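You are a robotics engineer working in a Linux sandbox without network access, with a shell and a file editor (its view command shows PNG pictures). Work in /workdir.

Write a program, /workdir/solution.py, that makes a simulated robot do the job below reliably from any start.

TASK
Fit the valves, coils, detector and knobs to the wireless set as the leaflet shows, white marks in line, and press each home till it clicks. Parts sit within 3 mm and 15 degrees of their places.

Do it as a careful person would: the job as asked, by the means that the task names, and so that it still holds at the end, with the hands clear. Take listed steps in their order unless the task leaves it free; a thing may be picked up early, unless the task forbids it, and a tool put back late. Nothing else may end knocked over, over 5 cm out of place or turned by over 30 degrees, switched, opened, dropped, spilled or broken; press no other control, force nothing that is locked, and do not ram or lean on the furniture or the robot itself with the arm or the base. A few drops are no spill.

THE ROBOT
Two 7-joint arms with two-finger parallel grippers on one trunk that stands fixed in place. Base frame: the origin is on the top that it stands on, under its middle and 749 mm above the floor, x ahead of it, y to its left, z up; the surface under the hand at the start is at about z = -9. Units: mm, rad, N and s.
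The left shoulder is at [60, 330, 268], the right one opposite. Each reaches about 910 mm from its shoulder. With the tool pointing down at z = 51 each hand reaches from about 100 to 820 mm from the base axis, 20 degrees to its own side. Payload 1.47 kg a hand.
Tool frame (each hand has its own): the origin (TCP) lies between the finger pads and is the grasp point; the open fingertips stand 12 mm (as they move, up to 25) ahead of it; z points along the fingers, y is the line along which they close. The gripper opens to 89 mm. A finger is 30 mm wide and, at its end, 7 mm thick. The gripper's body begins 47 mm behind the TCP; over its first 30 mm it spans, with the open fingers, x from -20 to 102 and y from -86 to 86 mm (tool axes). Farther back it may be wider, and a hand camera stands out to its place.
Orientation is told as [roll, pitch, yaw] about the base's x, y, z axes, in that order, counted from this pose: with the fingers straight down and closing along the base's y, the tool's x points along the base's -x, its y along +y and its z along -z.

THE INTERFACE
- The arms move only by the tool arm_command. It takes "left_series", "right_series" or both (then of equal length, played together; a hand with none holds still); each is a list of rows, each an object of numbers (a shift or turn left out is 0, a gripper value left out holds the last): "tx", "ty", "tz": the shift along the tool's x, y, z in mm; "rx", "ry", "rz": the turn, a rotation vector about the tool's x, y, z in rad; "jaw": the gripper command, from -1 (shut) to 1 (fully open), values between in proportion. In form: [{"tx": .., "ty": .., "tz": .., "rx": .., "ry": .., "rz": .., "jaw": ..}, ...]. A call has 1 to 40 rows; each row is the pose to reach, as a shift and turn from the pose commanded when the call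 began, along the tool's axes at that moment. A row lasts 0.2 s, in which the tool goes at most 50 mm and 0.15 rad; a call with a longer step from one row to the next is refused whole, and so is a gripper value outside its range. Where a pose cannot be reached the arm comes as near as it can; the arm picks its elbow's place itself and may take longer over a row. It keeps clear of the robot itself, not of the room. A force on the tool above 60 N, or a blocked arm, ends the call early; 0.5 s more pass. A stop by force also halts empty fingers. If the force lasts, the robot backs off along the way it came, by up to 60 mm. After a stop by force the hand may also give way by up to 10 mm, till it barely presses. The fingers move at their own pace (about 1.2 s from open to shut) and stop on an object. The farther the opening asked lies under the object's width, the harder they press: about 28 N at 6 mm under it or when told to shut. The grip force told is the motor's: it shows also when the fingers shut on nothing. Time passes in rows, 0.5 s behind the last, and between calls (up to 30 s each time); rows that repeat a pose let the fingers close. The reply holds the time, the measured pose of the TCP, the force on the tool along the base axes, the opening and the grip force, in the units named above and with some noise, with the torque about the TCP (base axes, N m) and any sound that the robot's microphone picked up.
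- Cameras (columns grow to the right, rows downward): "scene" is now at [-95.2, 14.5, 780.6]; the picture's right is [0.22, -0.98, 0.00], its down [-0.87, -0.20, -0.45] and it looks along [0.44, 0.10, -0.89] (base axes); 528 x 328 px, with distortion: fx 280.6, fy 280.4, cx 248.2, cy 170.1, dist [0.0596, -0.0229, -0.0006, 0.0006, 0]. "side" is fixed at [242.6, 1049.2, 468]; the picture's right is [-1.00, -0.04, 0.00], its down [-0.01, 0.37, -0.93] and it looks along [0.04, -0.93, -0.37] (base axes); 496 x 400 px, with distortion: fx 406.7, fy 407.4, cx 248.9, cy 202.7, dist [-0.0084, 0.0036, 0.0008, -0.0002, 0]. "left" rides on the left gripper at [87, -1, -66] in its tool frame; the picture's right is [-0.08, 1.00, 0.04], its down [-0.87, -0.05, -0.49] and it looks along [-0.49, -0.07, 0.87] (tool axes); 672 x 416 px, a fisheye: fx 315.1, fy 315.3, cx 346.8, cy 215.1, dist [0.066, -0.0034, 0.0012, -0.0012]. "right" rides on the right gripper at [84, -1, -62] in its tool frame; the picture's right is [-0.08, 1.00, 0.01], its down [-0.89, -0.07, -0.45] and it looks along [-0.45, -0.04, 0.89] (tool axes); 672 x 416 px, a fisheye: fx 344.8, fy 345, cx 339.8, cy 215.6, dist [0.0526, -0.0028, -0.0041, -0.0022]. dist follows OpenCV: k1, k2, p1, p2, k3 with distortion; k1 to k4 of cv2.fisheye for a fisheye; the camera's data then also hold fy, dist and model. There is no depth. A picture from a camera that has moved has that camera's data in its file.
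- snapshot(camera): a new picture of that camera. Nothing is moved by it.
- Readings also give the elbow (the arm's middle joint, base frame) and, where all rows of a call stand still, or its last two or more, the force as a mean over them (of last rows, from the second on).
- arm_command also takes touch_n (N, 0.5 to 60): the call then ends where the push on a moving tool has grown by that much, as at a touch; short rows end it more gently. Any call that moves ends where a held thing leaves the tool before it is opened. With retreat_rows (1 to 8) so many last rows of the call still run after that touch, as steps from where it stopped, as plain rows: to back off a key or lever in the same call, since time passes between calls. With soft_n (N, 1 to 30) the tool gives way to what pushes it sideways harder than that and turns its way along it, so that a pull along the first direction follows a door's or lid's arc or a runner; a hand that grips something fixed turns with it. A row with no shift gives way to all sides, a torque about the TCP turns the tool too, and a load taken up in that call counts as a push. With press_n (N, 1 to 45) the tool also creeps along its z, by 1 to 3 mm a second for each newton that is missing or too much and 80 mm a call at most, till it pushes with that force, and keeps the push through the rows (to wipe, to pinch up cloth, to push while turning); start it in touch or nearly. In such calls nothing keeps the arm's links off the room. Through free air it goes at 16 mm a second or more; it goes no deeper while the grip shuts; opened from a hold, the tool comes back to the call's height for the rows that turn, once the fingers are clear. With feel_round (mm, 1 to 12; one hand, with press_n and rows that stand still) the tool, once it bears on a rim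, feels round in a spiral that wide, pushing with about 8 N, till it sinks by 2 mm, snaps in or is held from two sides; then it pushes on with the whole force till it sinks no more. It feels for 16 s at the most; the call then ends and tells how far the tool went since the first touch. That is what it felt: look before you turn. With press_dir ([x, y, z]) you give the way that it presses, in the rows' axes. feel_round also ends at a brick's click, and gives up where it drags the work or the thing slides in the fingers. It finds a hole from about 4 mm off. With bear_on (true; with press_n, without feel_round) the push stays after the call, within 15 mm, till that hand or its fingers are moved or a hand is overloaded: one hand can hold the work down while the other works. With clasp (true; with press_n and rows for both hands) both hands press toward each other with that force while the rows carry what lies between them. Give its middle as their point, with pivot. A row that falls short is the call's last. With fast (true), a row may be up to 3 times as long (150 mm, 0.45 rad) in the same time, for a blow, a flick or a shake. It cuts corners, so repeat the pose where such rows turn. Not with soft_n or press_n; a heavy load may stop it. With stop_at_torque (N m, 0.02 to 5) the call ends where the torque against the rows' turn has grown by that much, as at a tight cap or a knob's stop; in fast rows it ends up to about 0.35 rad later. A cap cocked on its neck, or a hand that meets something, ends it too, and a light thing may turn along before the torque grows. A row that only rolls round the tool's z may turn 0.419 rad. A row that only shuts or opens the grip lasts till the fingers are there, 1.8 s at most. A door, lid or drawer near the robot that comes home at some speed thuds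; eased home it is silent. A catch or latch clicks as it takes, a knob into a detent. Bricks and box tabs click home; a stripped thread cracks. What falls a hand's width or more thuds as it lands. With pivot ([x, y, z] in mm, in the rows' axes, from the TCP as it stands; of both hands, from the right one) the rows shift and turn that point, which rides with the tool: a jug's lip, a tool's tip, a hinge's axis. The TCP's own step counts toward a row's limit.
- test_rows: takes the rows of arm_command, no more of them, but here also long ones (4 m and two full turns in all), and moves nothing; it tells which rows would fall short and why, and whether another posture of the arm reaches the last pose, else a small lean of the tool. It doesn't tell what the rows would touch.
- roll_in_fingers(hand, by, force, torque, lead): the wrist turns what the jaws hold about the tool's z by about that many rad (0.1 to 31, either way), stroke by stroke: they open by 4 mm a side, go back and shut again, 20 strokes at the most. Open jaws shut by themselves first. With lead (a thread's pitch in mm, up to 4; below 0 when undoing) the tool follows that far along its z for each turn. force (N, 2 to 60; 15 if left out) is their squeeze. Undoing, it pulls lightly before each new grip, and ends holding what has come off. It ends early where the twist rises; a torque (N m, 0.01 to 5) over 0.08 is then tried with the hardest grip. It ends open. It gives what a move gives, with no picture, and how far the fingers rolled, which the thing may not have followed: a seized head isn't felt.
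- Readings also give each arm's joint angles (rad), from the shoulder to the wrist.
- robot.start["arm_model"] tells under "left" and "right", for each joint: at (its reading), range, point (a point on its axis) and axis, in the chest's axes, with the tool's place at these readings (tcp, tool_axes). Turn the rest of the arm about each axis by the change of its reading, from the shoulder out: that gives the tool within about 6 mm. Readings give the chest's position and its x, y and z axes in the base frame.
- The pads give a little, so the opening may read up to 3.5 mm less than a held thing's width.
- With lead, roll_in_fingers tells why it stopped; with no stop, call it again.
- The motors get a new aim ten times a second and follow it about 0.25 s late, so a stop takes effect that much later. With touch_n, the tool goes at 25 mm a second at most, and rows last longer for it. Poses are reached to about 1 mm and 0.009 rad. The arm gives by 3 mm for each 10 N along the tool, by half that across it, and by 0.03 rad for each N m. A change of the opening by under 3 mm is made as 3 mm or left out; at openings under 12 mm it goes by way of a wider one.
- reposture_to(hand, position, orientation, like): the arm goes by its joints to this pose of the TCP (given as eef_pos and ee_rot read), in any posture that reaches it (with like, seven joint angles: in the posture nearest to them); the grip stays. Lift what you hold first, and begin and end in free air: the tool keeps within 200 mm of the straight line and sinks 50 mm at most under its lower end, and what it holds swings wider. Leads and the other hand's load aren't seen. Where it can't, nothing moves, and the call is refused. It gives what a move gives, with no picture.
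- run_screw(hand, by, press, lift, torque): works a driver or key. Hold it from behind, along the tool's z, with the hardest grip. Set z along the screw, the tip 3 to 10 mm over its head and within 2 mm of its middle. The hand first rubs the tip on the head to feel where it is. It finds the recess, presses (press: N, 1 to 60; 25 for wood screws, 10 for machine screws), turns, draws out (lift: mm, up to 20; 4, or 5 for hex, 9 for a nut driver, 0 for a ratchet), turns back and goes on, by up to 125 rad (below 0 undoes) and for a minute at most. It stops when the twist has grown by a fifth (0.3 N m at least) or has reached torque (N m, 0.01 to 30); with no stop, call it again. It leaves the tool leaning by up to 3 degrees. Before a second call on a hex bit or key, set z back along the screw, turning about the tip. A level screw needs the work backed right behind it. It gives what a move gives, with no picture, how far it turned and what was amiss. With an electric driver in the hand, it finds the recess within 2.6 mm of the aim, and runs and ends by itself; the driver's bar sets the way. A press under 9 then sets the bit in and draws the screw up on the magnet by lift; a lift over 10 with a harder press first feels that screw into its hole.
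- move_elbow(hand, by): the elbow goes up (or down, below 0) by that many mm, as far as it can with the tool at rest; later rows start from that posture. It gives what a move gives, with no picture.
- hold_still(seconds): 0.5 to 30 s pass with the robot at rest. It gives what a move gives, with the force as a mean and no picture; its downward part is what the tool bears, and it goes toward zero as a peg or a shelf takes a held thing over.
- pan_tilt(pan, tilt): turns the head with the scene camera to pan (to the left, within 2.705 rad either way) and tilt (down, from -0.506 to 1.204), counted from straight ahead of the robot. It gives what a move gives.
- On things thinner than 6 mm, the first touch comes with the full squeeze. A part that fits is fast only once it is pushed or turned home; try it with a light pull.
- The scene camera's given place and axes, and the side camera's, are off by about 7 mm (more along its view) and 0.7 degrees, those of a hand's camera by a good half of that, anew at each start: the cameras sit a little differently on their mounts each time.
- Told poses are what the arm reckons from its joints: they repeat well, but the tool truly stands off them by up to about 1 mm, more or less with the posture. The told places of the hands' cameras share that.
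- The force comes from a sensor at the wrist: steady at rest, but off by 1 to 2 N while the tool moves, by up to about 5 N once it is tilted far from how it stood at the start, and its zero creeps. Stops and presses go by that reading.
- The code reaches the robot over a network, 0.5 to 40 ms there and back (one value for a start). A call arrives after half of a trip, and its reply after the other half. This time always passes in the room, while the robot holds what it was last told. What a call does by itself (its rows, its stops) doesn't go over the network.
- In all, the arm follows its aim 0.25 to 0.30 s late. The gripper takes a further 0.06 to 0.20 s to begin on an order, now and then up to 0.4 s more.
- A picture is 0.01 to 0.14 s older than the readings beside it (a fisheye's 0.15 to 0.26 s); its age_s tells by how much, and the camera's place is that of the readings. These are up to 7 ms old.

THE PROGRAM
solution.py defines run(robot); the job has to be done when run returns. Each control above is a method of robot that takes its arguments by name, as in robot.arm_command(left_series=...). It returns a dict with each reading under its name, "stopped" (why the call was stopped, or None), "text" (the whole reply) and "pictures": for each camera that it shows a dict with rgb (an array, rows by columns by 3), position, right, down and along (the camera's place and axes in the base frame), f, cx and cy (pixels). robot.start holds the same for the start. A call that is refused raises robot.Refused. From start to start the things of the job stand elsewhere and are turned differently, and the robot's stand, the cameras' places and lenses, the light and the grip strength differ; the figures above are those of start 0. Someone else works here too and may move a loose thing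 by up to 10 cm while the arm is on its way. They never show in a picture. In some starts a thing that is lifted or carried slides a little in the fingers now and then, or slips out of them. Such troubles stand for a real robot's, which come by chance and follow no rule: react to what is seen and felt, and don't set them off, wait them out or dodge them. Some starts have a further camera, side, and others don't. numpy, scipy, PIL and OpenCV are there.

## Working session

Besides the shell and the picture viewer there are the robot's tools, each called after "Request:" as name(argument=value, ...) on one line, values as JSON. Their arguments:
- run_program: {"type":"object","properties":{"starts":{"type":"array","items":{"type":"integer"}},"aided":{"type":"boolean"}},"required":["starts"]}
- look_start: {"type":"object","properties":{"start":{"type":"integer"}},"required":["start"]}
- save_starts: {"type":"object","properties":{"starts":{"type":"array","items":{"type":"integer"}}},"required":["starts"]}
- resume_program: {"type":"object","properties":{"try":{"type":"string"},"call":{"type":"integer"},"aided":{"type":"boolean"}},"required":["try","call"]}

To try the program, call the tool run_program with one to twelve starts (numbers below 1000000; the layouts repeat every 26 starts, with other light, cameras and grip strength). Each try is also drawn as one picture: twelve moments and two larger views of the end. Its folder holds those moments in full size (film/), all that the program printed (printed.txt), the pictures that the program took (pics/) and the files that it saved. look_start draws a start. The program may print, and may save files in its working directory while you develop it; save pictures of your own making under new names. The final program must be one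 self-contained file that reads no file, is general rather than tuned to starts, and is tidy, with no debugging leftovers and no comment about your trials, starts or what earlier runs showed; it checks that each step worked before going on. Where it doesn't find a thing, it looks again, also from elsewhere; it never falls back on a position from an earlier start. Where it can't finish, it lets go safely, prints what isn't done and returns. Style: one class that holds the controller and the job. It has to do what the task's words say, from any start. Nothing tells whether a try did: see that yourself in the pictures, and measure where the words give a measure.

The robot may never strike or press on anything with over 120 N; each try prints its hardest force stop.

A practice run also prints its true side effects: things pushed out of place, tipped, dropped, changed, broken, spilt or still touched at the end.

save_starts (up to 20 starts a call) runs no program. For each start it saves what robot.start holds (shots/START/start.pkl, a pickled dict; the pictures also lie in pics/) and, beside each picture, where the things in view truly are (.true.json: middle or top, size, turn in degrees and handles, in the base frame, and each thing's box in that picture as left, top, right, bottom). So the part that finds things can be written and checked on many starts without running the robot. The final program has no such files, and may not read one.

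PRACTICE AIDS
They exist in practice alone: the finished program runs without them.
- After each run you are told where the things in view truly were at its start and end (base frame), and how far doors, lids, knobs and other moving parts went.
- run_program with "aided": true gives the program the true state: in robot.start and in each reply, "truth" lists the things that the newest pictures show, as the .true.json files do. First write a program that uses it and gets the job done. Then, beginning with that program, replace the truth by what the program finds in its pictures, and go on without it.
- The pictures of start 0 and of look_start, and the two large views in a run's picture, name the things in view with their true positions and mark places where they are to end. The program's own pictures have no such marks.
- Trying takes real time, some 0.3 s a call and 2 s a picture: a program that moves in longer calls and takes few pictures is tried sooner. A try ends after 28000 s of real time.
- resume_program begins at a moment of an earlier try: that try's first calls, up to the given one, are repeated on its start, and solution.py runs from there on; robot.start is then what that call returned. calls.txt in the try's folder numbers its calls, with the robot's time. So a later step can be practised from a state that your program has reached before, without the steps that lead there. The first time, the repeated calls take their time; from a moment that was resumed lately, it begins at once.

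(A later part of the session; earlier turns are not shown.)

```bash
cd /workdir; wc -l src/*.py; cat src/b2_vision.py
```

```text
   130 src/a_geometry.py
   203 src/b1_things.py
   407 src/b2_vision.py
   156 src/c_arm.py
     9 src/d_const.py
   297 src/e_motion.py
   309 src/f_look.py
   145 src/g_plan.py
   303 src/h_job.py
  1959 total
# ---------------------------------------------------------------- seeing

def camera_pose(picture):
    return frame(picture["down"], picture["along"], picture["position"])


def make_view(picture, hand, tool, opening, mount):
    rgb = cv2.GaussianBlur(np.asarray(picture["rgb"], np.float32), (0, 0), 0.6)
    return Record(hand=hand, tool=tool, camera=tool @ mount, rgb=rgb, cast=np.zeros(3),
                  focal=np.array([picture["f"], picture["fy"]]),
                  centre=np.array([picture["cx"], picture["cy"]]),
                  bend=np.r_[picture["dist"][::-1], 1],
                  fingers=[obstacle(hand, apply(tool, points)) for points in finger_shapes(opening)])


def project(view, points):
    """Pixels of points in a fisheye view."""
    local = (points - view.camera[:3, 3]) @ view.camera[:3, :3]
    off_axis = np.hypot(local[..., 0], local[..., 1]) + 1e-9
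    angle = np.minimum(np.arctan2(off_axis, local[..., 2]), 1.4)
    bent = angle * np.polyval(view.bend, angle ** 2)
    return local[..., :2] * (bent / off_axis)[..., None] * view.focal + view.centre


def rays_through(view, pixels):
    flat, angles = (pixels - view.centre) / view.focal, np.linspace(0, 1.4, 200)
    angle = np.interp(norm(flat), angles * np.polyval(view.bend, angles ** 2), angles)[:, None]
    return np.c_[unit(flat) * np.sin(angle), np.cos(angle)] @ view.camera[:3, :3].T


def in_frame(view, pixels, border=4):
    inside = (pixels > border) & (pixels < np.array(view.rgb.shape[1::-1]) - 1 - border)
    return inside.all(-1) & (norm((pixels - view.centre) / view.focal) < 1.02)


def sample(image, pixels):
    """An image's values at a two-dimensional array of pixels."""
    return cv2.remap(image, pixels.astype(np.float32), None, cv2.INTER_LINEAR,
                     borderMode=cv2.BORDER_REPLICATE)


def tone(rgb):
    """Lightness and two colour contrasts, in which exposure and colour cast are mere offsets."""
    return np.log(np.asarray(rgb, np.float32) + 10) @ TONE_AXES.T


def finger_shapes(opening):
    half, tip = opening / 2, tip_ahead(opening)
    for side in (-1, 1):
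        yield np.r_[box((0, side * (half + 3.5), tip), (32, 9, 2)),
                    box((0, side * (half + 8), tip - 40), (34, 18, 2))]
        yield box((0, side * (half + 22), tip - 58), (36, 46, 38))


def uncovered(view, obstacles, margin):
    """A mask of the pixels that show neither the fingers nor any of the obstacles."""
    mask = np.ones(view.rgb.shape[:2], np.float32)
    for thing in view.fingers + obstacles:
        corners = thing.points[ConvexHull(thing.points).simplices]
        rims = np.linspace(corners, np.roll(corners, -1, 1), 6, axis=2)
        for facet in project(view, rims.reshape(len(corners), -1, 3)).round().astype(np.int32):
            cv2.fillPoly(mask, [facet], 0)
    return cv2.erode(mask, np.ones((2 * margin + 1,) * 2))


def plan_view(views, low, high, height, pitch, obstacles=()):
    """The tones of a level plane, each spot from the views that look most steeply down on it."""
    axes = [np.arange(low[i], high[i], pitch) for i in (0, 1)]
    points = grid(*axes, [height]).reshape(len(axes[0]), -1, 3)
    layers = np.zeros((len(views), *points.shape), np.float16)
    worth = layers[..., 0].copy()
    for index, view in enumerate(views):
        pixels = project(view, points)
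        seen = in_frame(view, pixels) * sample(uncovered(view, list(obstacles), 3), pixels)
        central = 1 - 0.3 * norm((pixels - view.centre) / view.focal) ** 2
        layers[index] = tone(sample(view.rgb, pixels)) - view.cast
        worth[index] = seen * central * unit(view.camera[:3, 3] - points)[..., 2] ** 2
    return Record(views=views, points=points, pitch=pitch, layers=layers, worth=worth,
                  tones=fused(layers, worth))


def fused(layers, worth):
    """For each spot the median of its three best layers, or the best if there are fewer, or 0."""
    order = np.argsort(-worth, 0)[:3]
    order = np.where(np.take_along_axis(worth, order, 0) > 0.3, order, order[0])
    tones = np.median(np.float32(np.take_along_axis(layers, order[..., None], 0)), 0)
    return tones * (worth.max(0) > 0.1)[..., None]


def even_out(views):
    """Finds the casts with which the views agree and the table top has the tone zero."""
    plan = plan_view(views, (0, -700), (900, 700), 0, 15)
    rows, differences = [np.ones(len(views))], [np.zeros(3)]
    for i, j in itertools.combinations(range(len(views)), 2):
        both = (plan.worth[i] > 0.3) & (plan.worth[j] > 0.3)
        if both.sum() > 50:
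            rows.append(np.sqrt(both.sum()) * np.subtract(*np.eye(len(views))[[i, j]]))
            differences.append(rows[-1][i] * np.median((plan.layers[i] - plan.layers[j])[both], 0))
    casts = np.linalg.lstsq(rows, differences, rcond=None)[0]
    near = (abs(plan.points - 320 * X) < 300).all(2)
    tones = fused(plan.layers - casts[:, None, None], plan.worth)[near]
    alike = norm(tones - tones[:, None]) < 0.06
    table = tones[alike[alike.sum(1).argmax()]].mean(0)
    for view, cast in zip(views, casts):
        view.cast = view.cast + cast + table


def table_top(plan):
    """The sides of the table top: they lie round the largest stretch that has its tone."""
    plain = (norm(plan.tones * (0.15, 1, 1)) < 0.11) & (plan.worth.max(0) > 0.1)
    plain = cv2.morphologyEx(np.uint8(plain), cv2.MORPH_OPEN, np.ones((3, 3)))
    _, labels, stats, _ = cv2.connectedComponentsWithStats(plain)
    areas = np.r_[0, stats[1:, cv2.CC_STAT_AREA]]
    return faces_of(plan.points[areas[labels] > 0.1 * areas.max()][:, :2])


def floor_plan(views, low, high, floor, pitch, covers=(), above=15):
    """A plan of what lies on a floor, with the light on that floor made even."""
    covers = [cover for cover in covers if cover.name != floor.name]
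    plan = plan_view(views, low, high, floor.height + above, pitch, covers)
    plan.floor, plan.covers, plan.layers = floor, covers, None
    plan.way = unit(plan.points.mean((0, 1)) - views[0].camera[:3, 3]) if len(views) == 1 else -Z
    plan.seen = (plan.worth.max(0) > 0.1) & (distance_to(floor.sides, plan.points[..., :2]) < 5)
    tones = raw = plan.tones - np.float32(floor.tone)
    for slack in (0.4, 0.25, 0.15, 0.12):
        bare = np.float32(plan.seen * np.exp(-norm(tones / (slack, 0.1, 0.1)) ** 2))[..., None]
        sums = np.dstack([bare * raw, bare])
        for _ in range(3):
            sums = cv2.blur(sums, (int(80 / pitch) | 1,) * 2)
        tones = raw - sums[..., :3] / (sums[..., 3:] + 1e-4)
    plan.tones = tones * plan.seen[..., None]
    return plan


def template(model, pose, pitch, way, ground):
    """A model and its shadow, seen along a way on the plane z = 0: tones against a ground, and weights."""
    pieces = [(apply(pose, piece.points), piece.material) for piece in model]
    pieces.sort(key=lambda piece: (piece[1] != "glass", piece[1] not in ("mirror", "metal"),
                                   -piece[0].mean(0) @ way))
    flats = [(points - points[:, 2:] * way / way[2])[:, 1::-1] * 3 / pitch for points, _ in pieces]
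    half = (abs(np.concatenate(flats)).max(0) / 3 + 10 / pitch).astype(int) + 1
    canvas = np.zeros((*(6 * half[::-1] + 3), 4), np.float32)
    for flat, (_, material) in zip(flats, pieces):
        corners = (flat + 3 * half + 1).round().astype(np.int32)
        cv2.fillConvexPoly(canvas, cv2.convexHull(corners), (*np.subtract(TONES[material], ground), 1))
    canvas[..., 0] -= 0.8 * (1 - canvas[..., 3]) * cv2.GaussianBlur(canvas[..., 3], (0, 0), 24 / pitch)
    canvas = cv2.GaussianBlur(canvas, (0, 0), 2.2)[1::3, 1::3]
    tones, cover = canvas[..., :3], canvas[..., 3]
    rim = cv2.dilate(cover, cv2.getStructuringElement(cv2.MORPH_ELLIPSE, (int(18 / pitch) | 1,) * 2))
    weight = (cover + rim) / (cover + rim).sum()
    tones[..., 0] -= (weight * tones[..., 0]).sum()
    return tones, weight


def matches(plan, model, poses):
    """Yields the places in a plan for a model in any of the poses, best first, as (score up to 1, pose)."""
    def swept(layer, kernel):
        return cv2.filter2D(layer, -1, kernel, borderType=cv2.BORDER_CONSTANT)

    image = cv2.GaussianBlur(np.float32(plan.tones), (0, 0), 0.6)
    squares = (image ** 2).sum(2)
    best, which = np.full(image.shape[:2], -1, np.float32), np.zeros(image.shape[:2], int)
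    for index, pose in enumerate(shift(-plan.points[0, 0] * Z) @ poses):
        tones, weight = template(model, pose, plan.pitch, plan.way, plan.floor.tone)
        common = sum(swept(image[..., i], weight * tones[..., i]) for i in range(3))
        contrast = swept(squares, weight) - swept(image[..., 0], weight) ** 2
        score = 2 * common / (contrast + (weight * norm(tones) ** 2).sum())
        which[score > best], best = index, np.maximum(score, best)
    while best.max() > 0.2:
        spot = np.unravel_index(best.argmax(), best.shape)
        yield float(best[spot]), shift(plan.points[spot] * (1, 1, 0)) @ poses[which[spot]]
        best[norm(plan.points - plan.points[spot]) < 0.5 * plan.pitch * min(weight.shape)] = -1


def outline(view, model, pose, obstacles, shortest):
    """Visible points on the outlines of a model's pieces, their tangents and their pieces."""
    eye = apply(inverse(pose), view.camera[:3, 3])
    rows = [np.zeros((0, 7))]
    for index, piece in enumerate(model):
        if not piece.edged:
            continue
        rays = piece.points - eye
        local = rays @ frame(view.camera[:3, 1] @ pose[:3, :3], rays.mean(0), 0)[:3, :3]
        flat = local[:, :2] / local[:, 2:] * view.focal
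        ring = cv2.convexHull(flat.astype(np.float32), returnPoints=False)[:, 0]
        ring = np.r_[ring, ring[0]]
        arc = np.r_[0, np.cumsum(norm(np.diff(flat[ring], axis=0)))]
        if arc[-1] > shortest:
            count = int(np.clip(arc[-1] / 3, 6, 80))
            at = np.interp((np.arange(count) + 0.5) * arc[-1] / count, arc, np.arange(len(arc)))
            a, b = piece.points[ring[at.astype(int)]], piece.points[ring[at.astype(int) + 1]]
            rows.append(np.c_[a + (b - a) * (at % 1)[:, None], unit(b - a), np.full(count, index)])
    rows = np.concatenate(rows)
    rows = rows[in_frame(view, project(view, apply(pose, rows[:, :3])))]
    for index, piece in enumerate(model):
        if piece.faces is not None:
            rows = rows[(rows[:, 6] == index) | ~hidden_by(piece.faces, eye, rows[:, :3])]
    for thing in view.fingers + list(obstacles):
        rows = rows[~hidden_by(thing.faces @ pose, eye, rows[:, :3])]
    return apply(pose, rows[:, :3]), rows[:, 3:6] @ pose[:3, :3].T, rows[:, 6].astype(int)


def edges(view, model, pose, reach, obstacles=()):
    """Where a view shows edges within reach (pixels) of a model's outline.

    For each point of the outline: how far out its edge lies, how clear that edge is, and by
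    how many pixels the point goes outward for each millimetre that it is moved.
    """
    points, tangents, pieces = outline(view, model, pose, obstacles, 6 * reach)
    vague = np.array([piece.material in ("glass", "hole") for piece in model])[pieces]
    found = Record(points=points, slopes=points, gaps=0.0 * vague, clear=0.0 * vague, sharp=~vague)
    found.pieces = pieces  # DEV
    if not len(points):
        return found
    pixels = project(view, points)
    rates = (project(view, points[:, None] + 0.01 * np.eye(3)) - pixels[:, None]) / 0.01
    along = unit((tangents[:, None] @ rates)[:, 0])
    normals = along[:, ::-1] * (1, -1)
    offsets = np.arange(-reach - 2, reach + 2.1, 0.5)
    lines = pixels[:, None] + normals[:, None] * offsets[:, None]
    rgb = np.mean([sample(view.rgb, lines + side * along[:, None]) for side in (-1, 0, 1)], 0)
    tones, light, offsets = tone(rgb), rgb ** 2.2, offsets[2:-1] - 0.25
    steps, rises = tones[:, :-3] - tones[:, 3:], light[:, :-3] - light[:, 3:]
    wanted = unit(np.array([TONES[piece.material] for piece in model]) * (0.6, 1, 1))[pieces]
    strength = np.where(vague[:, None], 0.5 * norm(steps), (steps @ wanted[..., None])[..., 0])
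    peak = np.arange(len(points)), (strength / (1 + (offsets / reach) ** 2)).argmax(1)
    rise = (rises @ unit(rises[peak])[..., None])[..., 0] * (abs(offsets - offsets[peak[1], None]) < 1.8)
    share = np.maximum(rise - 0.5 * rise.max(1, keepdims=True), 1e-9)
    found.slopes, found.gaps = (rates @ normals[..., None])[..., 0], share @ offsets / share.sum(1)
    found.clear = np.clip(strength[peak] / 0.06 - 0.3, 0, 1) * (abs(found.gaps) < reach)
    return found


def twist_rows(found, pivot, axes):
    """For each edge: pixels outward for a shift along each axis, and for a turn about it."""
    return np.c_[found.slopes @ axes, np.cross(found.points - pivot, found.slopes) @ axes]


def robust_step(rows, gaps, clear, reach, spread, so_far):
    """The step that closes most gaps while the sum of all steps stays within its spread."""
    step, prior = np.zeros(len(spread)), (0.6 * reach / np.asarray(spread)) ** 2
    for width in (1.0, 0.5, 0.3, 0.3):
        weighted = rows.T * clear / (1 + ((rows @ step - gaps) / (width * reach)) ** 2) ** 2
        step = np.linalg.solve(weighted @ rows + np.diag(prior), weighted @ gaps - prior * so_far)
    return step


def fit(views, model, pose, spread, reaches, obstacles=(), axes=np.eye(3), least=0):
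    """Lays a model's outline on the edges in some views; gives the pose and the share that fits.

    spread tells how far the pose may be off: three shifts along the axes, three turns about them.
    A short outline proves little: it counts as one of at least so many points.
    """
    middle, so_far = model[0].points.mean(0), np.zeros(6)
    for reach in reaches:
        found = [edges(view, model, pose, reach, obstacles) for view in views]
        pivot = apply(pose, middle)
        rows = np.concatenate([twist_rows(some, pivot, axes) for some in found])
        gaps, clear, sharp = np.concatenate([(some.gaps, some.clear, some.sharp) for some in found], 1)
        step = robust_step(rows, gaps, clear * (0.4 + 0.6 * sharp), reach, spread, so_far)
        pose, so_far = shift(axes @ step[:3]) @ turn(axes @ step[3:], pivot) @ pose, so_far + step
    return pose, (clear * sharp * (abs(rows @ step - gaps) < 0.6 * reach)).sum() / max(sharp.sum() + 5, least)


def settle(views, model, pose, obstacles):
    """Fits a thing that rests as in a pose, but may be shifted and turned."""
    return fit(views, model, pose, (8, 8, 0.05, 5e-4, 5e-4, 0.3), (11, 7, 4, 3, 2), obstacles)


def settle_askew(views, part, pose, floor, obstacles):
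    """As settle, unless the views plainly show that the part leans or lies on something."""
    best, middle = settle(views, part.model, pose, obstacles), apply(pose, part.middle)
    nearer = views[0].camera[:3, 3] - middle
    to_beat = best[1] + 0.1
    for lift, lean in itertools.product((2, 13), np.r_[[0 * Z], 0.3 * heading(circle(5))]):
        guess = shift(lift * nearer / nearer[2]) @ turn(lean, middle) @ pose
        found = fit(views, part.model, guess, (6, 6, 6, 0.15, 0.15, 0.2), (9, 6, 4, 3, 2), obstacles)
        if found[1] > to_beat and -2.5 < apply(found[0], part.hull)[:, 2].min() - floor.height < 30:
            best, to_beat = found, found[1]
    return best


def pose_in_hand(view, part, grip):
    """The pose of a held part: close to its grip, unless it has plainly slid or swung in the fingers."""
    was, pads = view.tool @ grip, (tip_ahead(part.grips.width) - 8) * Z
    sight = frame(view.tool[:3, 1], apply(was, part.middle) - view.camera[:3, 3], 0)
    best, share = fit([view], part.model, was, (0.25, 0.5, 0.01, 0.001, 0.001, 0.002), (6, 4, 4),
                      axes=sight[:3, :3], least=90)
    first = share  # DEV
    to_beat = max(share + 0.25, 0.55)
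    slides = np.r_[grid((0, -6, 6), (0, -6, 6, -12), (0, -0.25, 0.25, -0.5, 0.5), [0]),
                   grid([0], (0, 6), (0, -0.2, 0.2), (-0.15, 0.15))]
    for x, z, swing, skew in slides if share < 0.7 else ():
        guess = view.tool @ shift((x, 0, z)) @ turn(swing * Y + skew * np.cross(grip[:3, 2], Y), pads) @ grip
        pose, share = fit([view], part.model, guess, (1.5, 0.5, 1.5, 0.02, 0.05, 0.02), (12, 8, 5, 4),
                          axes=view.tool[:3, :3], least=90)
        share -= np.dot((0.01, 0.15), apart(pose, was, part.grips.waist * Z))
        if share > to_beat:
            best, to_beat = pose, share
    print("in hand", first, "SLID" * bool(to_beat > max(first + 0.25, 0.55)), to_beat)  # DEV
    return best


def calibrate(views, mounts, deck, scale, reaches):
    """Fits the deck's pose, the set's scale and the cameras' mounts to views of the set."""
    spread = np.r_[20, 20, 20, 1e-5, 1e-5, 0.1, 0.05, np.tile([3, 3, 3, 0.006, 0.006, 0.006], 2),
                   np.full(3 * len(views), 0.5)]
    so_far, mounts = np.zeros(len(spread)), dict(mounts)
    for reach in reaches:
        model, rows, found = scaled(set_model(), scale), [], []
        for index, view in enumerate(views):
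            own, mount = slice(19 + 3 * index, 22 + 3 * index), 7 + 6 * HANDS.index(view.hand)
            view.camera = shift(so_far[own]) @ view.tool @ mounts[view.hand]
            found.append(edges(view, model, deck, reach))
            block = np.zeros((len(found[-1].gaps), len(spread)))
            block[:, :6] = twist_rows(found[-1], deck[:3, 3], np.eye(3))
            block[:, 6] = (found[-1].slopes * (found[-1].points - deck[:3, 3])).sum(1)
            block[:, mount:mount + 6] = -twist_rows(found[-1], view.camera[:3, 3], view.camera[:3, :3])
            block[:, own] = -found[-1].slopes
            rows.append(block)
        gaps, clear = np.concatenate([(some.gaps, some.clear) for some in found], 1)
        step = robust_step(np.concatenate(rows), gaps, clear, reach, spread, so_far)
        deck, scale = shift(step[:3]) @ turn(step[3:6], deck[:3, 3]) @ deck, scale * (1 + step[6])
        for hand, change in zip(HANDS, step[7:19].reshape(2, 6)):
            mounts[hand] = mounts[hand] @ shift(change[:3]) @ turn(change[3:])
        so_far += step
    return mounts, deck, scale, np.mean(clear * (abs(gaps) < 1.2))


def has_colour(views, piece, pose):
    """Whether the hue of a strongly coloured piece is to be seen at its place."""
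    wanted = np.array(TONES[piece.material][1:])
    points = apply(pose, 0.8 * piece.points + 0.2 * piece.points.mean(0))[None]
    seen = [np.median(tone(sample(view.rgb, project(view, points)))[0] - view.cast, 0)[1:]
            for view in views]
    return norm(wanted) < 0.5 or (seen @ unit(wanted) / (norm(seen) + 0.03)).max() > 0.78


def mark_angle(views, part, pose, scale):
    """How far a part is turned about its axis from a pose, by its white mark, and how plainly."""
    if part.kind == "valve":
        spots, facing = grid([0], [-14.9], np.arange(13, 29, 2.5)), -Y
    else:
        spots, facing = np.r_[grid([0], [5, 7, 9], [24]), grid([0], [15.5, 18, 20.5], [6])], Z
    angles = circle(180)
    poses = pose @ turn(np.outer(angles, Z))
    whiter = unit(np.subtract(TONES["white"], TONES[part.model[0].material]))
    total, count = np.zeros(180), np.full(180, 2.0)
    for view in views:
        eye = view.camera[:3, 3]
        lines = [apply(poses, scale * spots + x * X) for x in (0, -3, 3)]
        middle, *sides = [tone(sample(view.rgb, project(view, line))) @ whiter for line in lines]
        seen = (unit(eye - lines[0]) * (poses[:, None, :3, :3] @ facing)).sum(2) > 0.25
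        seen &= in_frame(view, project(view, lines[0]))
        for faces in [finger.faces for finger in view.fingers] + [part.model[1].faces @ inverse(pose)]:
            seen &= ~hidden_by(faces, eye, lines[0].reshape(-1, 3)).reshape(seen.shape)
        total += (seen * (middle - np.maximum(*sides))).sum(1)
        count += seen.sum(1)
    return angles[(total / count).argmax()], (total / count).max()


def shows_hole(view, pose):
    """Whether the foot of a knob in this pose has a dark hole in its middle."""
    rings = apply(pose, lathe([(1.5, 0), (7, 0)])).reshape(2, -1, 3)
    middle, rim = tone(sample(view.rgb, project(view, rings)))[..., 0]
    print("hole", np.percentile(rim, 30) - middle.min())  # DEV
    return np.percentile(rim, 30) - middle.min() > 0.25


def shared_features(views):
    """The places of print and other patterns that two of the views show."""
    sift, matcher = cv2.SIFT_create(1200, contrastThreshold=0.02), cv2.BFMatcher(crossCheck=True)
    seen, places = [], []
    for view in views:
        grey = np.uint8(np.clip(view.rgb.mean(2) * 150 / np.exp(view.cast[0] / 0.9), 0, 255))
        keys, looks = sift.detectAndCompute(grey, np.uint8(uncovered(view, [], 4)))
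        if len(keys) > 1:
            seen.append((view.camera[:3, 3], rays_through(view, cv2.KeyPoint_convert(keys)), looks))
    for (eye, rays, looks), (other_eye, other_rays, other_looks) in itertools.combinations(seen, 2):
        i, j = np.array([(m.queryIdx, m.trainIdx) for m in matcher.match(looks, other_looks)]).T
        across = np.cross(rays[i], other_rays[j])
        depth = (np.cross(other_eye - eye, other_rays[j]) * across).sum(1) / (norm(across) ** 2 + 1e-9)
        meet = (abs(unit(across) @ (other_eye - eye)) < 1.5) & (norm(across) > 0.15) & (depth > 80)
        places.append(eye + rays[i][meet] * depth[meet, None])
    return np.concatenate(places)


def leaflet_shape(features, table):
    """The wedge that the leaflet's stand fills, from the features that lie on its leaning board."""
    points, lean = features[abs(features[:, 2] - table - 165) < 135] - table * Z, np.tan(deg(30))
    backs = heading(circle(720))
    depths = np.round((backs @ points.T - lean * points[:, 2]) / 5)
    counts = [np.unique(row, return_counts=True) for row in depths]
    best = np.argmax([count.max(initial=0) for _, count in counts])
    if counts[best][1].max(initial=0) < 40:
        return None
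    depth = counts[best][0][counts[best][1].argmax()]
    stand = frame(backs[best], Z, table * Z)
    board = points[abs(depths[best] - depth) <= 1] @ stand[:3, :3]
    board = board[abs(board[:, 0] - np.percentile(board[:, 0], (2, 98)).mean()) < 240]
    left, right = np.sort(board[:, 0])[[8, -9]]
    width = max(right - left + 32, 750 - (right - left))
    wedge = [(x, y, z) for x in (-width / 2, width / 2)
             for y, z in ((0, 0), (300 * lean, 300), (205, 300), (205, 0))]
    return apply(stand @ shift(((left + right) / 2, np.median(board[:, 1] - lean * board[:, 2]), 0)), wedge)
```

```bash
cd /workdir; cat src/f_look.py
```

```text
    # ------------------------------------------------------------ finding things

    def calibrate(self, views, deck, scale, reaches):
        """Takes over the deck's pose, the scale and the cameras' mounts if the views bear them out."""
        mounts, deck, scale, share = calibrate(views, self.mount, deck, scale, reaches)
        if share > 0.6:
            self.mount, self.deck, self.scale = mounts, deck, scale
            self.table = deck[2, 3] - DECK_HEIGHT * scale
        for view in views:
            view.camera = view.tool @ self.mount[view.hand]
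        return share > 0.6

    def find_set(self):
        plan = floor_plan(self.views, (0, -750), (950, 750), next(self.floors()), 5, above=70)
        poses = shift((self.table + DECK_HEIGHT) * Z) @ turn(np.outer(circle(90), Z))
        found = [(score, pose, scale) for scale in (0.96, 1.04)
                 for score, pose in itertools.islice(matches(plan, scaled(set_model(), scale), poses), 10)]
        found.sort(key=lambda match: -match[0])
        return any(self.calibrate(self.views, pose @ turn(flip * Z), scale, (10, 8, 6, 4, 3, 2))
                   for flip in (0, np.pi) for _, pose, scale in found)

    def fixed_furniture(self):
        """The set with what stands out of its deck, and the leaflet."""
        shapes = [box(-DECK_HEIGHT / 2 * Z, (350, 180, DECK_HEIGHT))]
        shapes += [piece.points for piece in set_model() if piece.faces is not None]
        shapes += [lathe([(3, 0), (3, 14.3)], at, sides=6) for at in (*DIALS, SMALL_SHAFT)]
        found = [obstacle("set", apply(self.deck, self.scale * shape)) for shape in shapes]
        leaflet = leaflet_shape(shared_features(self.views), self.table)
        return found + ([] if leaflet is None else [obstacle("leaflet", leaflet)])

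    def sightings(self, thing, plans, close_views=()):
        """Where some plans show a thing, as (belief up to 1, pose), checked in each spot's best views."""
        floor, covers = plans[0].floor, plans[0].covers
        guesses, found = [], []
        if thing.pose is not None and -5 < apply(thing.pose, thing.hull)[:, 2].min() - floor.height < 35:
            guesses.append((plans[0], 0.55, thing.pose))
        for poses in thing.rests:
            poses = shift(floor.height * Z) @ poses
            height = apply(poses[0], thing.model[0].points)[:, 2].max()
            plan = min(plans, key=lambda plan: abs(plan.points[0, 0, 2] - height))
            likely = ((plan, score, pose) for score, pose in matches(plan, thing.model, poses)
                      if not self.in_block(thing, pose))
            guesses += itertools.islice(likely, 4 if len(plan.views) == 1 else 10)
        for plan, score, pose in guesses:
            spot = norm(plan.points - apply(pose, thing.middle)).argmin()
            best = np.argsort(-plan.worth.reshape(len(plan.views), -1)[:, spot])[:4]
            views = close_views or [plan.views[i] for i in best]
            if close_views:
                pose, share = settle_askew(views, thing, pose, floor, covers)
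            else:
                pose, share = settle(views, thing.model, pose, covers)
            middle = apply(pose, thing.middle)
            if (all(distance_to(cover.faces, middle) > 0 for cover in covers)
                    and has_colour(views, thing.model[0], pose) and not self.in_block(thing, pose)):
                found.append((score * share, pose))
                thing.dbg2 = getattr(thing, 'dbg2', []) + [(score, share, pose)]  # DEV
        return found

    def floors(self):
        """What a part may lie on: the table top and the deck."""
        yield Record(name="table", height=self.table, sides=self.top, tone=np.zeros(3))
        sides = faces_of(apply(self.deck, self.scale * box(0, np.array([326, 156, 1])))[:, :2])
        yield Record(name="set", height=self.deck[2, 3], sides=sides, tone=np.array(TONES["deck"]))

    def find_all(self, things, covers):
        """Gives each thing the place in the survey that shows it best and is not taken."""
        plans = [floor_plan(self.views, (-60, -820), (1020, 820), next(self.floors()), pitch, covers, above)
                 for pitch, above in ((3, 15), (4, 75))]
        found = [(belief, thing, pose) for thing in things
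                 for belief, pose in self.sightings(thing, plans)]
        for belief, thing, pose in sorted(found, key=lambda sighting: -sighting[0]):
            thing.dbg = getattr(thing, 'dbg', []) + [(belief, apply(pose, thing.middle), self.taken(thing, pose))]  # DEV
            if belief > 0.2 and thing.pose is None and not self.taken(thing, pose):
                thing.pose = pose
        self.plan = plans[0]

    def look(self, hand):
        """A new view from where the hand is, once it has come to rest."""
        self.call("hold_still", seconds=0.5)
        picture = self.picture(hand)
        tool = camera_pose(picture) @ inverse(self.told_mount[hand])
        self.aim[hand] = tool
        view = make_view(picture, hand, tool, self.opening(hand), self.mount[hand])
        if self.plan:
            pixels = project(view, self.plan.points[::3, ::3])
            bare = (self.plan.seen & (norm(self.plan.tones) < 0.1))[::3, ::3] & in_frame(view, pixels)
            bare &= sample(uncovered(view, self.furniture, 3), pixels) > 0.9
            if bare.any():
                view.cast = np.median(tone(sample(view.rgb, pixels))[bare], 0)
        return view

    def look_at(self, hands, target, ways, distance, rolls=circle(8)):
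        """A view of a target along the handiest of some ways, or None if no hand gets there."""
        for _ in range(3):
            options = [(cost, hand, posture) for hand in hands for cost, posture
                       in zip(*self.viewpoints(hand, target, ways, distance, rolls))]
            cost, hand, posture = min(options, key=lambda option: option[0])
            if np.isinf(cost):
                distance += 50
                continue
            try:
                self.travel(hand, posture)
            except RuntimeError:
                continue
            return self.look(hand)
        return None

    def survey(self, offset=(0, 0, 0)):
        """Takes new views of the whole table."""
        views = []
        for hand in HANDS:
            foot = self.arms[hand].points[0] * (1, 1, 0)
            for x, y, roll in SURVEY:
                target = np.array([x, y * SIDE[hand], 0.0]) + offset
                eye = foot + unit(target - foot) * np.clip(norm(target - foot), 300, 640) + 440 * Z
                eye[0] = max(eye[0], 190)
                for turns in ([0], [-30, 30, -60, 60]):
                    rolls = SIDE[hand] * deg(roll + np.array(turns))
                    views.append(self.look_at([hand], target, [target - eye], norm(target - eye), rolls))
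                    if views[-1]:
                        break
        if not any(views):
            raise RuntimeError("no hand can look round")
        self.views = [view for view in views if view]
        even_out(self.views)

    def views_of_set(self, hands):
        views = [self.look_at([hand], self.deck[:3, 3], 0.6 * heading(side + deg([-30, 0, 30])) - Z, 250)
                 for hand in hands for side in circle(3)]
        return [view for view in views if view]

    def take_stock(self):
        """Finds the table, the set, the leaflet, the wooden blocks and the parts."""
        self.furniture = [obstacle("unknown", box(900 * X, (1400, 2400, 570)))]
        for hand in HANDS:
            self.rise(hand, max(350 - self.tool(hand)[2, 3], 0))
        for offset in (0, 0, 0), (60, 60, 0), (-40, -80, 0):
            self.survey(offset)
            self.top = table_top(plan_view(self.views, (-50, -900), (1150, 900), self.table, 10))
            if self.find_set():
                break
        else:
            raise RuntimeError("the set is nowhere to be seen")
        self.furniture = self.fixed_furniture()
        self.views += self.views_of_set(HANDS[::-1])
        self.calibrate(self.views, self.deck, self.scale, (5, 3, 2, 2))
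        even_out(self.views)
        self.furniture = self.fixed_furniture()
        for block in make_blocks(self.scale):
            self.find_all([block], self.covers() + self.furniture[-1:])
            if block.pose is not None:
                self.furniture.append(obstacle("block", apply(block.pose, block.hull)))
        self.parts = make_parts(self.scale)
        self.find_all(self.parts, self.covers())

    def covers(self):
        """What may hide a loose part."""
        fitted = [obstacle(part.name, apply(part.pose, part.hull)) for part in self.parts if part.fitted]
        plates = [obstacle("plate", box(arm.points[0] * (1, 1, 0) - 10 * Z, (168, 124, 20)))
                  for arm in self.arms.values()]
        return (trunk_obstacles(self.arms, self.reading["head pan, tilt"][0]) + plates + fitted
                + [thing for thing in self.furniture if thing.name in ("set", "leaflet")])

    def in_block(self, thing, pose):
        """Whether a thing would lie inside a wooden block, whose holes look much like knobs."""
        return any(distance_to(block.faces, apply(pose, thing.middle) - 3 * Z) < 0
                   for block in self.furniture if block.name == "block")

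    def taken(self, thing, pose):
        """Whether another part is known to lie where this thing seems to."""
        return any(norm(apply(part.pose, part.middle) - apply(pose, thing.middle)) < 25
                   for part in self.parts if part.pose is not None and part is not thing)

    def ranked(self, part, sightings, near, radius):
        """Sightings of a part, best first; doubtful are those far off or where the fingers missed it."""
        found = []
        for belief, pose in sightings:
            middle = apply(pose, part.middle)
            doubt = 0.25 * norm(middle - near) / radius
            doubt += (0.1 if part.astray else 0.01) * times_missed(part, middle)
            if not self.taken(part, pose):
                found.append((belief - doubt, pose))
        print("spot", part.name, [(round(b, 2), round(norm(apply(p, part.middle) - near)), round(p[2, 2], 2)) for b, p in sorted(found, key=lambda s: -s[0])[:3]])  # DEV
        return sorted(found, key=lambda sighting: -sighting[0])

    def check_neighbours(self, part, near, plan):
        """Finds the other loose parts round a place anew, since they may have been moved."""
        for other in self.parts:
            if other is part or other.pose is None or other.fitted:
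                continue
            was = apply(other.pose, other.middle)
            if norm(was - near) < 120:
                found = self.ranked(other, self.sightings(other, [plan]), was, 250)
                if found and found[0][0] > 0.45:
                    other.pose = found[0][1]

    def spot(self, part, distance, radius, least):
        """Looks from two sides at where a part is thought to be; gives the poses that the views bear out."""
        near, part.views = apply(part.pose, part.middle), []
        for slopes in (0.1, 0.45), (0.45, 0.8):
            slopes = (0.75,) if part.kind == "valve" and stands(part) else slopes
            ways = unit(np.vstack([slope * heading(circle(6)) - Z for slope in slopes]))
            for view in part.views:
                ways = ways[ways @ unit(near - view.camera[:3, 3]) < 0.88]
            part.views += filter(None, [self.look_at(HANDS, near, ways, distance)])
        if not part.views:
            return []
        plans = [floor_plan(part.views[:1], near - radius, near + radius, floor, 2.5, self.covers())
                 for floor in itertools.islice(self.floors(), 1 + part.astray)]
        self.check_neighbours(part, near, plans[0])
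        found = [sighting for plan in plans for sighting in self.sightings(part, [plan], part.views)]
        least -= 0.06 * part.astray
        return [pose for belief, pose in self.ranked(part, found, near, radius) if belief > least]

    def leads(self, part):
        """Yields poses in which a part may lie: as last known, round there, anywhere on the table."""
        if part.pose is not None:
            yield part.pose
            yield from self.spot(part, 330, 300, 0.12)[:2]
        for _ in range(2):
            part.pose = None
            self.survey(self.random.uniform(-50, 50, 3) * (1, 1, 0))
            self.find_all([other for other in self.parts if other.pose is None], self.covers())
            if part.pose is not None:
                yield part.pose
            if part.astray:
                yield from self.deck @ shift(np.outer((-90, 90), X)) @ part.rests[0][0]

    def locate(self, part):
        """Finds a part anew from close by."""
        for lead in self.leads(part):
            part.pose = lead
            found = self.spot(part, 210, 170, 0.25)
            if found:
                part.pose = found[0]
                print("located", off(part, part.pose))  # DEV
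                return
        part.pose = None
        raise LookupError("it is nowhere to be seen")

    def read_mark(self, part):
        """Turns an upright part's pose to where its white mark is, looking from more sides if need be."""
        target = apply(part.pose, 20 * Z)
        first = target - part.views[0].camera[:3, 3]
        for side in deg([180, 90, 270, 0, 135, 225, 315, 45, 0]) + np.arctan2(first[1], first[0]):
            angle, plainness = mark_angle(part.views, part, part.pose, self.scale)
            print("mark", np.degrees(angle), plainness)  # DEV
            if plainness > 0.2:
                part.pose = part.pose @ turn(angle * Z)
                return
            ways = np.vstack([slope * heading(side + deg([-12, 12])) - Z for slope in (0.85, 0.6)])
            view = self.look_at(HANDS, target, ways, 190)
            if view:
                self.confirm(part, view)
        raise RuntimeError("its white mark is not to be seen")

    def find_foot(self, part):
        """Tells the two ends of the small knob apart by the hole in its foot."""
        ends = [part.pose, part.pose @ turn(np.pi * X, part.middle)]
        for _ in range(2):
            for view, (pose, other) in itertools.product(part.views, (ends, ends[::-1])):
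                if unit((pose - view.camera)[:3, 3]) @ pose[:3, 2] > 0.45:
                    part.pose = pose if shows_hole(view, pose) else other
                    return
            ways = np.outer((-1, -0.7, 0.7, 1), part.pose[:3, 2]) - Z
            part.views += filter(None, [self.look_at(HANDS, apply(part.pose, part.middle), ways, 190)])

    def confirm(self, part, view):
        """Checks that a part still lies where it did, and measures its pose more closely."""
        covers = self.covers()
        pose, share = settle([view], part.model, part.pose, covers)
        print("confirm", share, apart(pose, part.pose, part.middle))  # DEV
        if share < 0.35 or apart(pose, part.pose, part.middle)[0] > 10:
            raise RuntimeError("it is no longer where it was")
        part.views.append(view)
        both, common = settle(part.views, part.model, part.pose, covers)
        if common > share - 0.2:
            pose = fit([view], part.model, both, (1, 1, 0.02, 5e-4, 5e-4, 0.02), (5, 3, 3), covers)[0]
        else:
            part.views = [view]
        print("  both", common, apart(pose, both, part.middle), "low", apply(pose, part.hull)[:, 2].min() - self.table, pose[2, :3], off(part, pose))  # DEV
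        part.pose = pose

    def follow_set(self, view):
        """Measures how the set has shifted; if a view from above misses it, looks for it anew."""
        before = self.deck
        covers = [thing for thing in self.covers() if thing.name != "set"]
        covers.append(obstacle("load", apply(view.tool @ self.held.grip, self.held.part.hull)))
        deck, share = max((fit([view], scaled(set_model(), self.scale), before,
                               (3, 3, 0.05, 1e-5, 1e-5, 0.01), reaches, covers, least=50)
                           for reaches in ((5, 3, 2), (18, 12, 8, 5, 3, 2))), key=lambda found: found[1])
        print("deck", share, (deck - self.deck)[:3, 3])  # DEV
        lost = share < 0.3 and view.camera[2, 2] < -0.3
        if share > 0.62:
            self.deck = deck
        elif lost and not self.calibrate(self.views_of_set([view.hand]), before, self.scale, (8, 5, 3, 2)):
            self.survey()
            self.find_set()
        change = self.deck @ inverse(before)
        self.furniture = [obstacle("set", apply(change, thing.points)) if thing.name == "set" else thing
                          for thing in self.furniture]
        for part in self.parts:
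            if part.fitted:
                part.pose = change @ part.pose
        if lost:
            self.held.part.misses += 1
            raise RuntimeError("the set did not show where it had stood")
        return change
```

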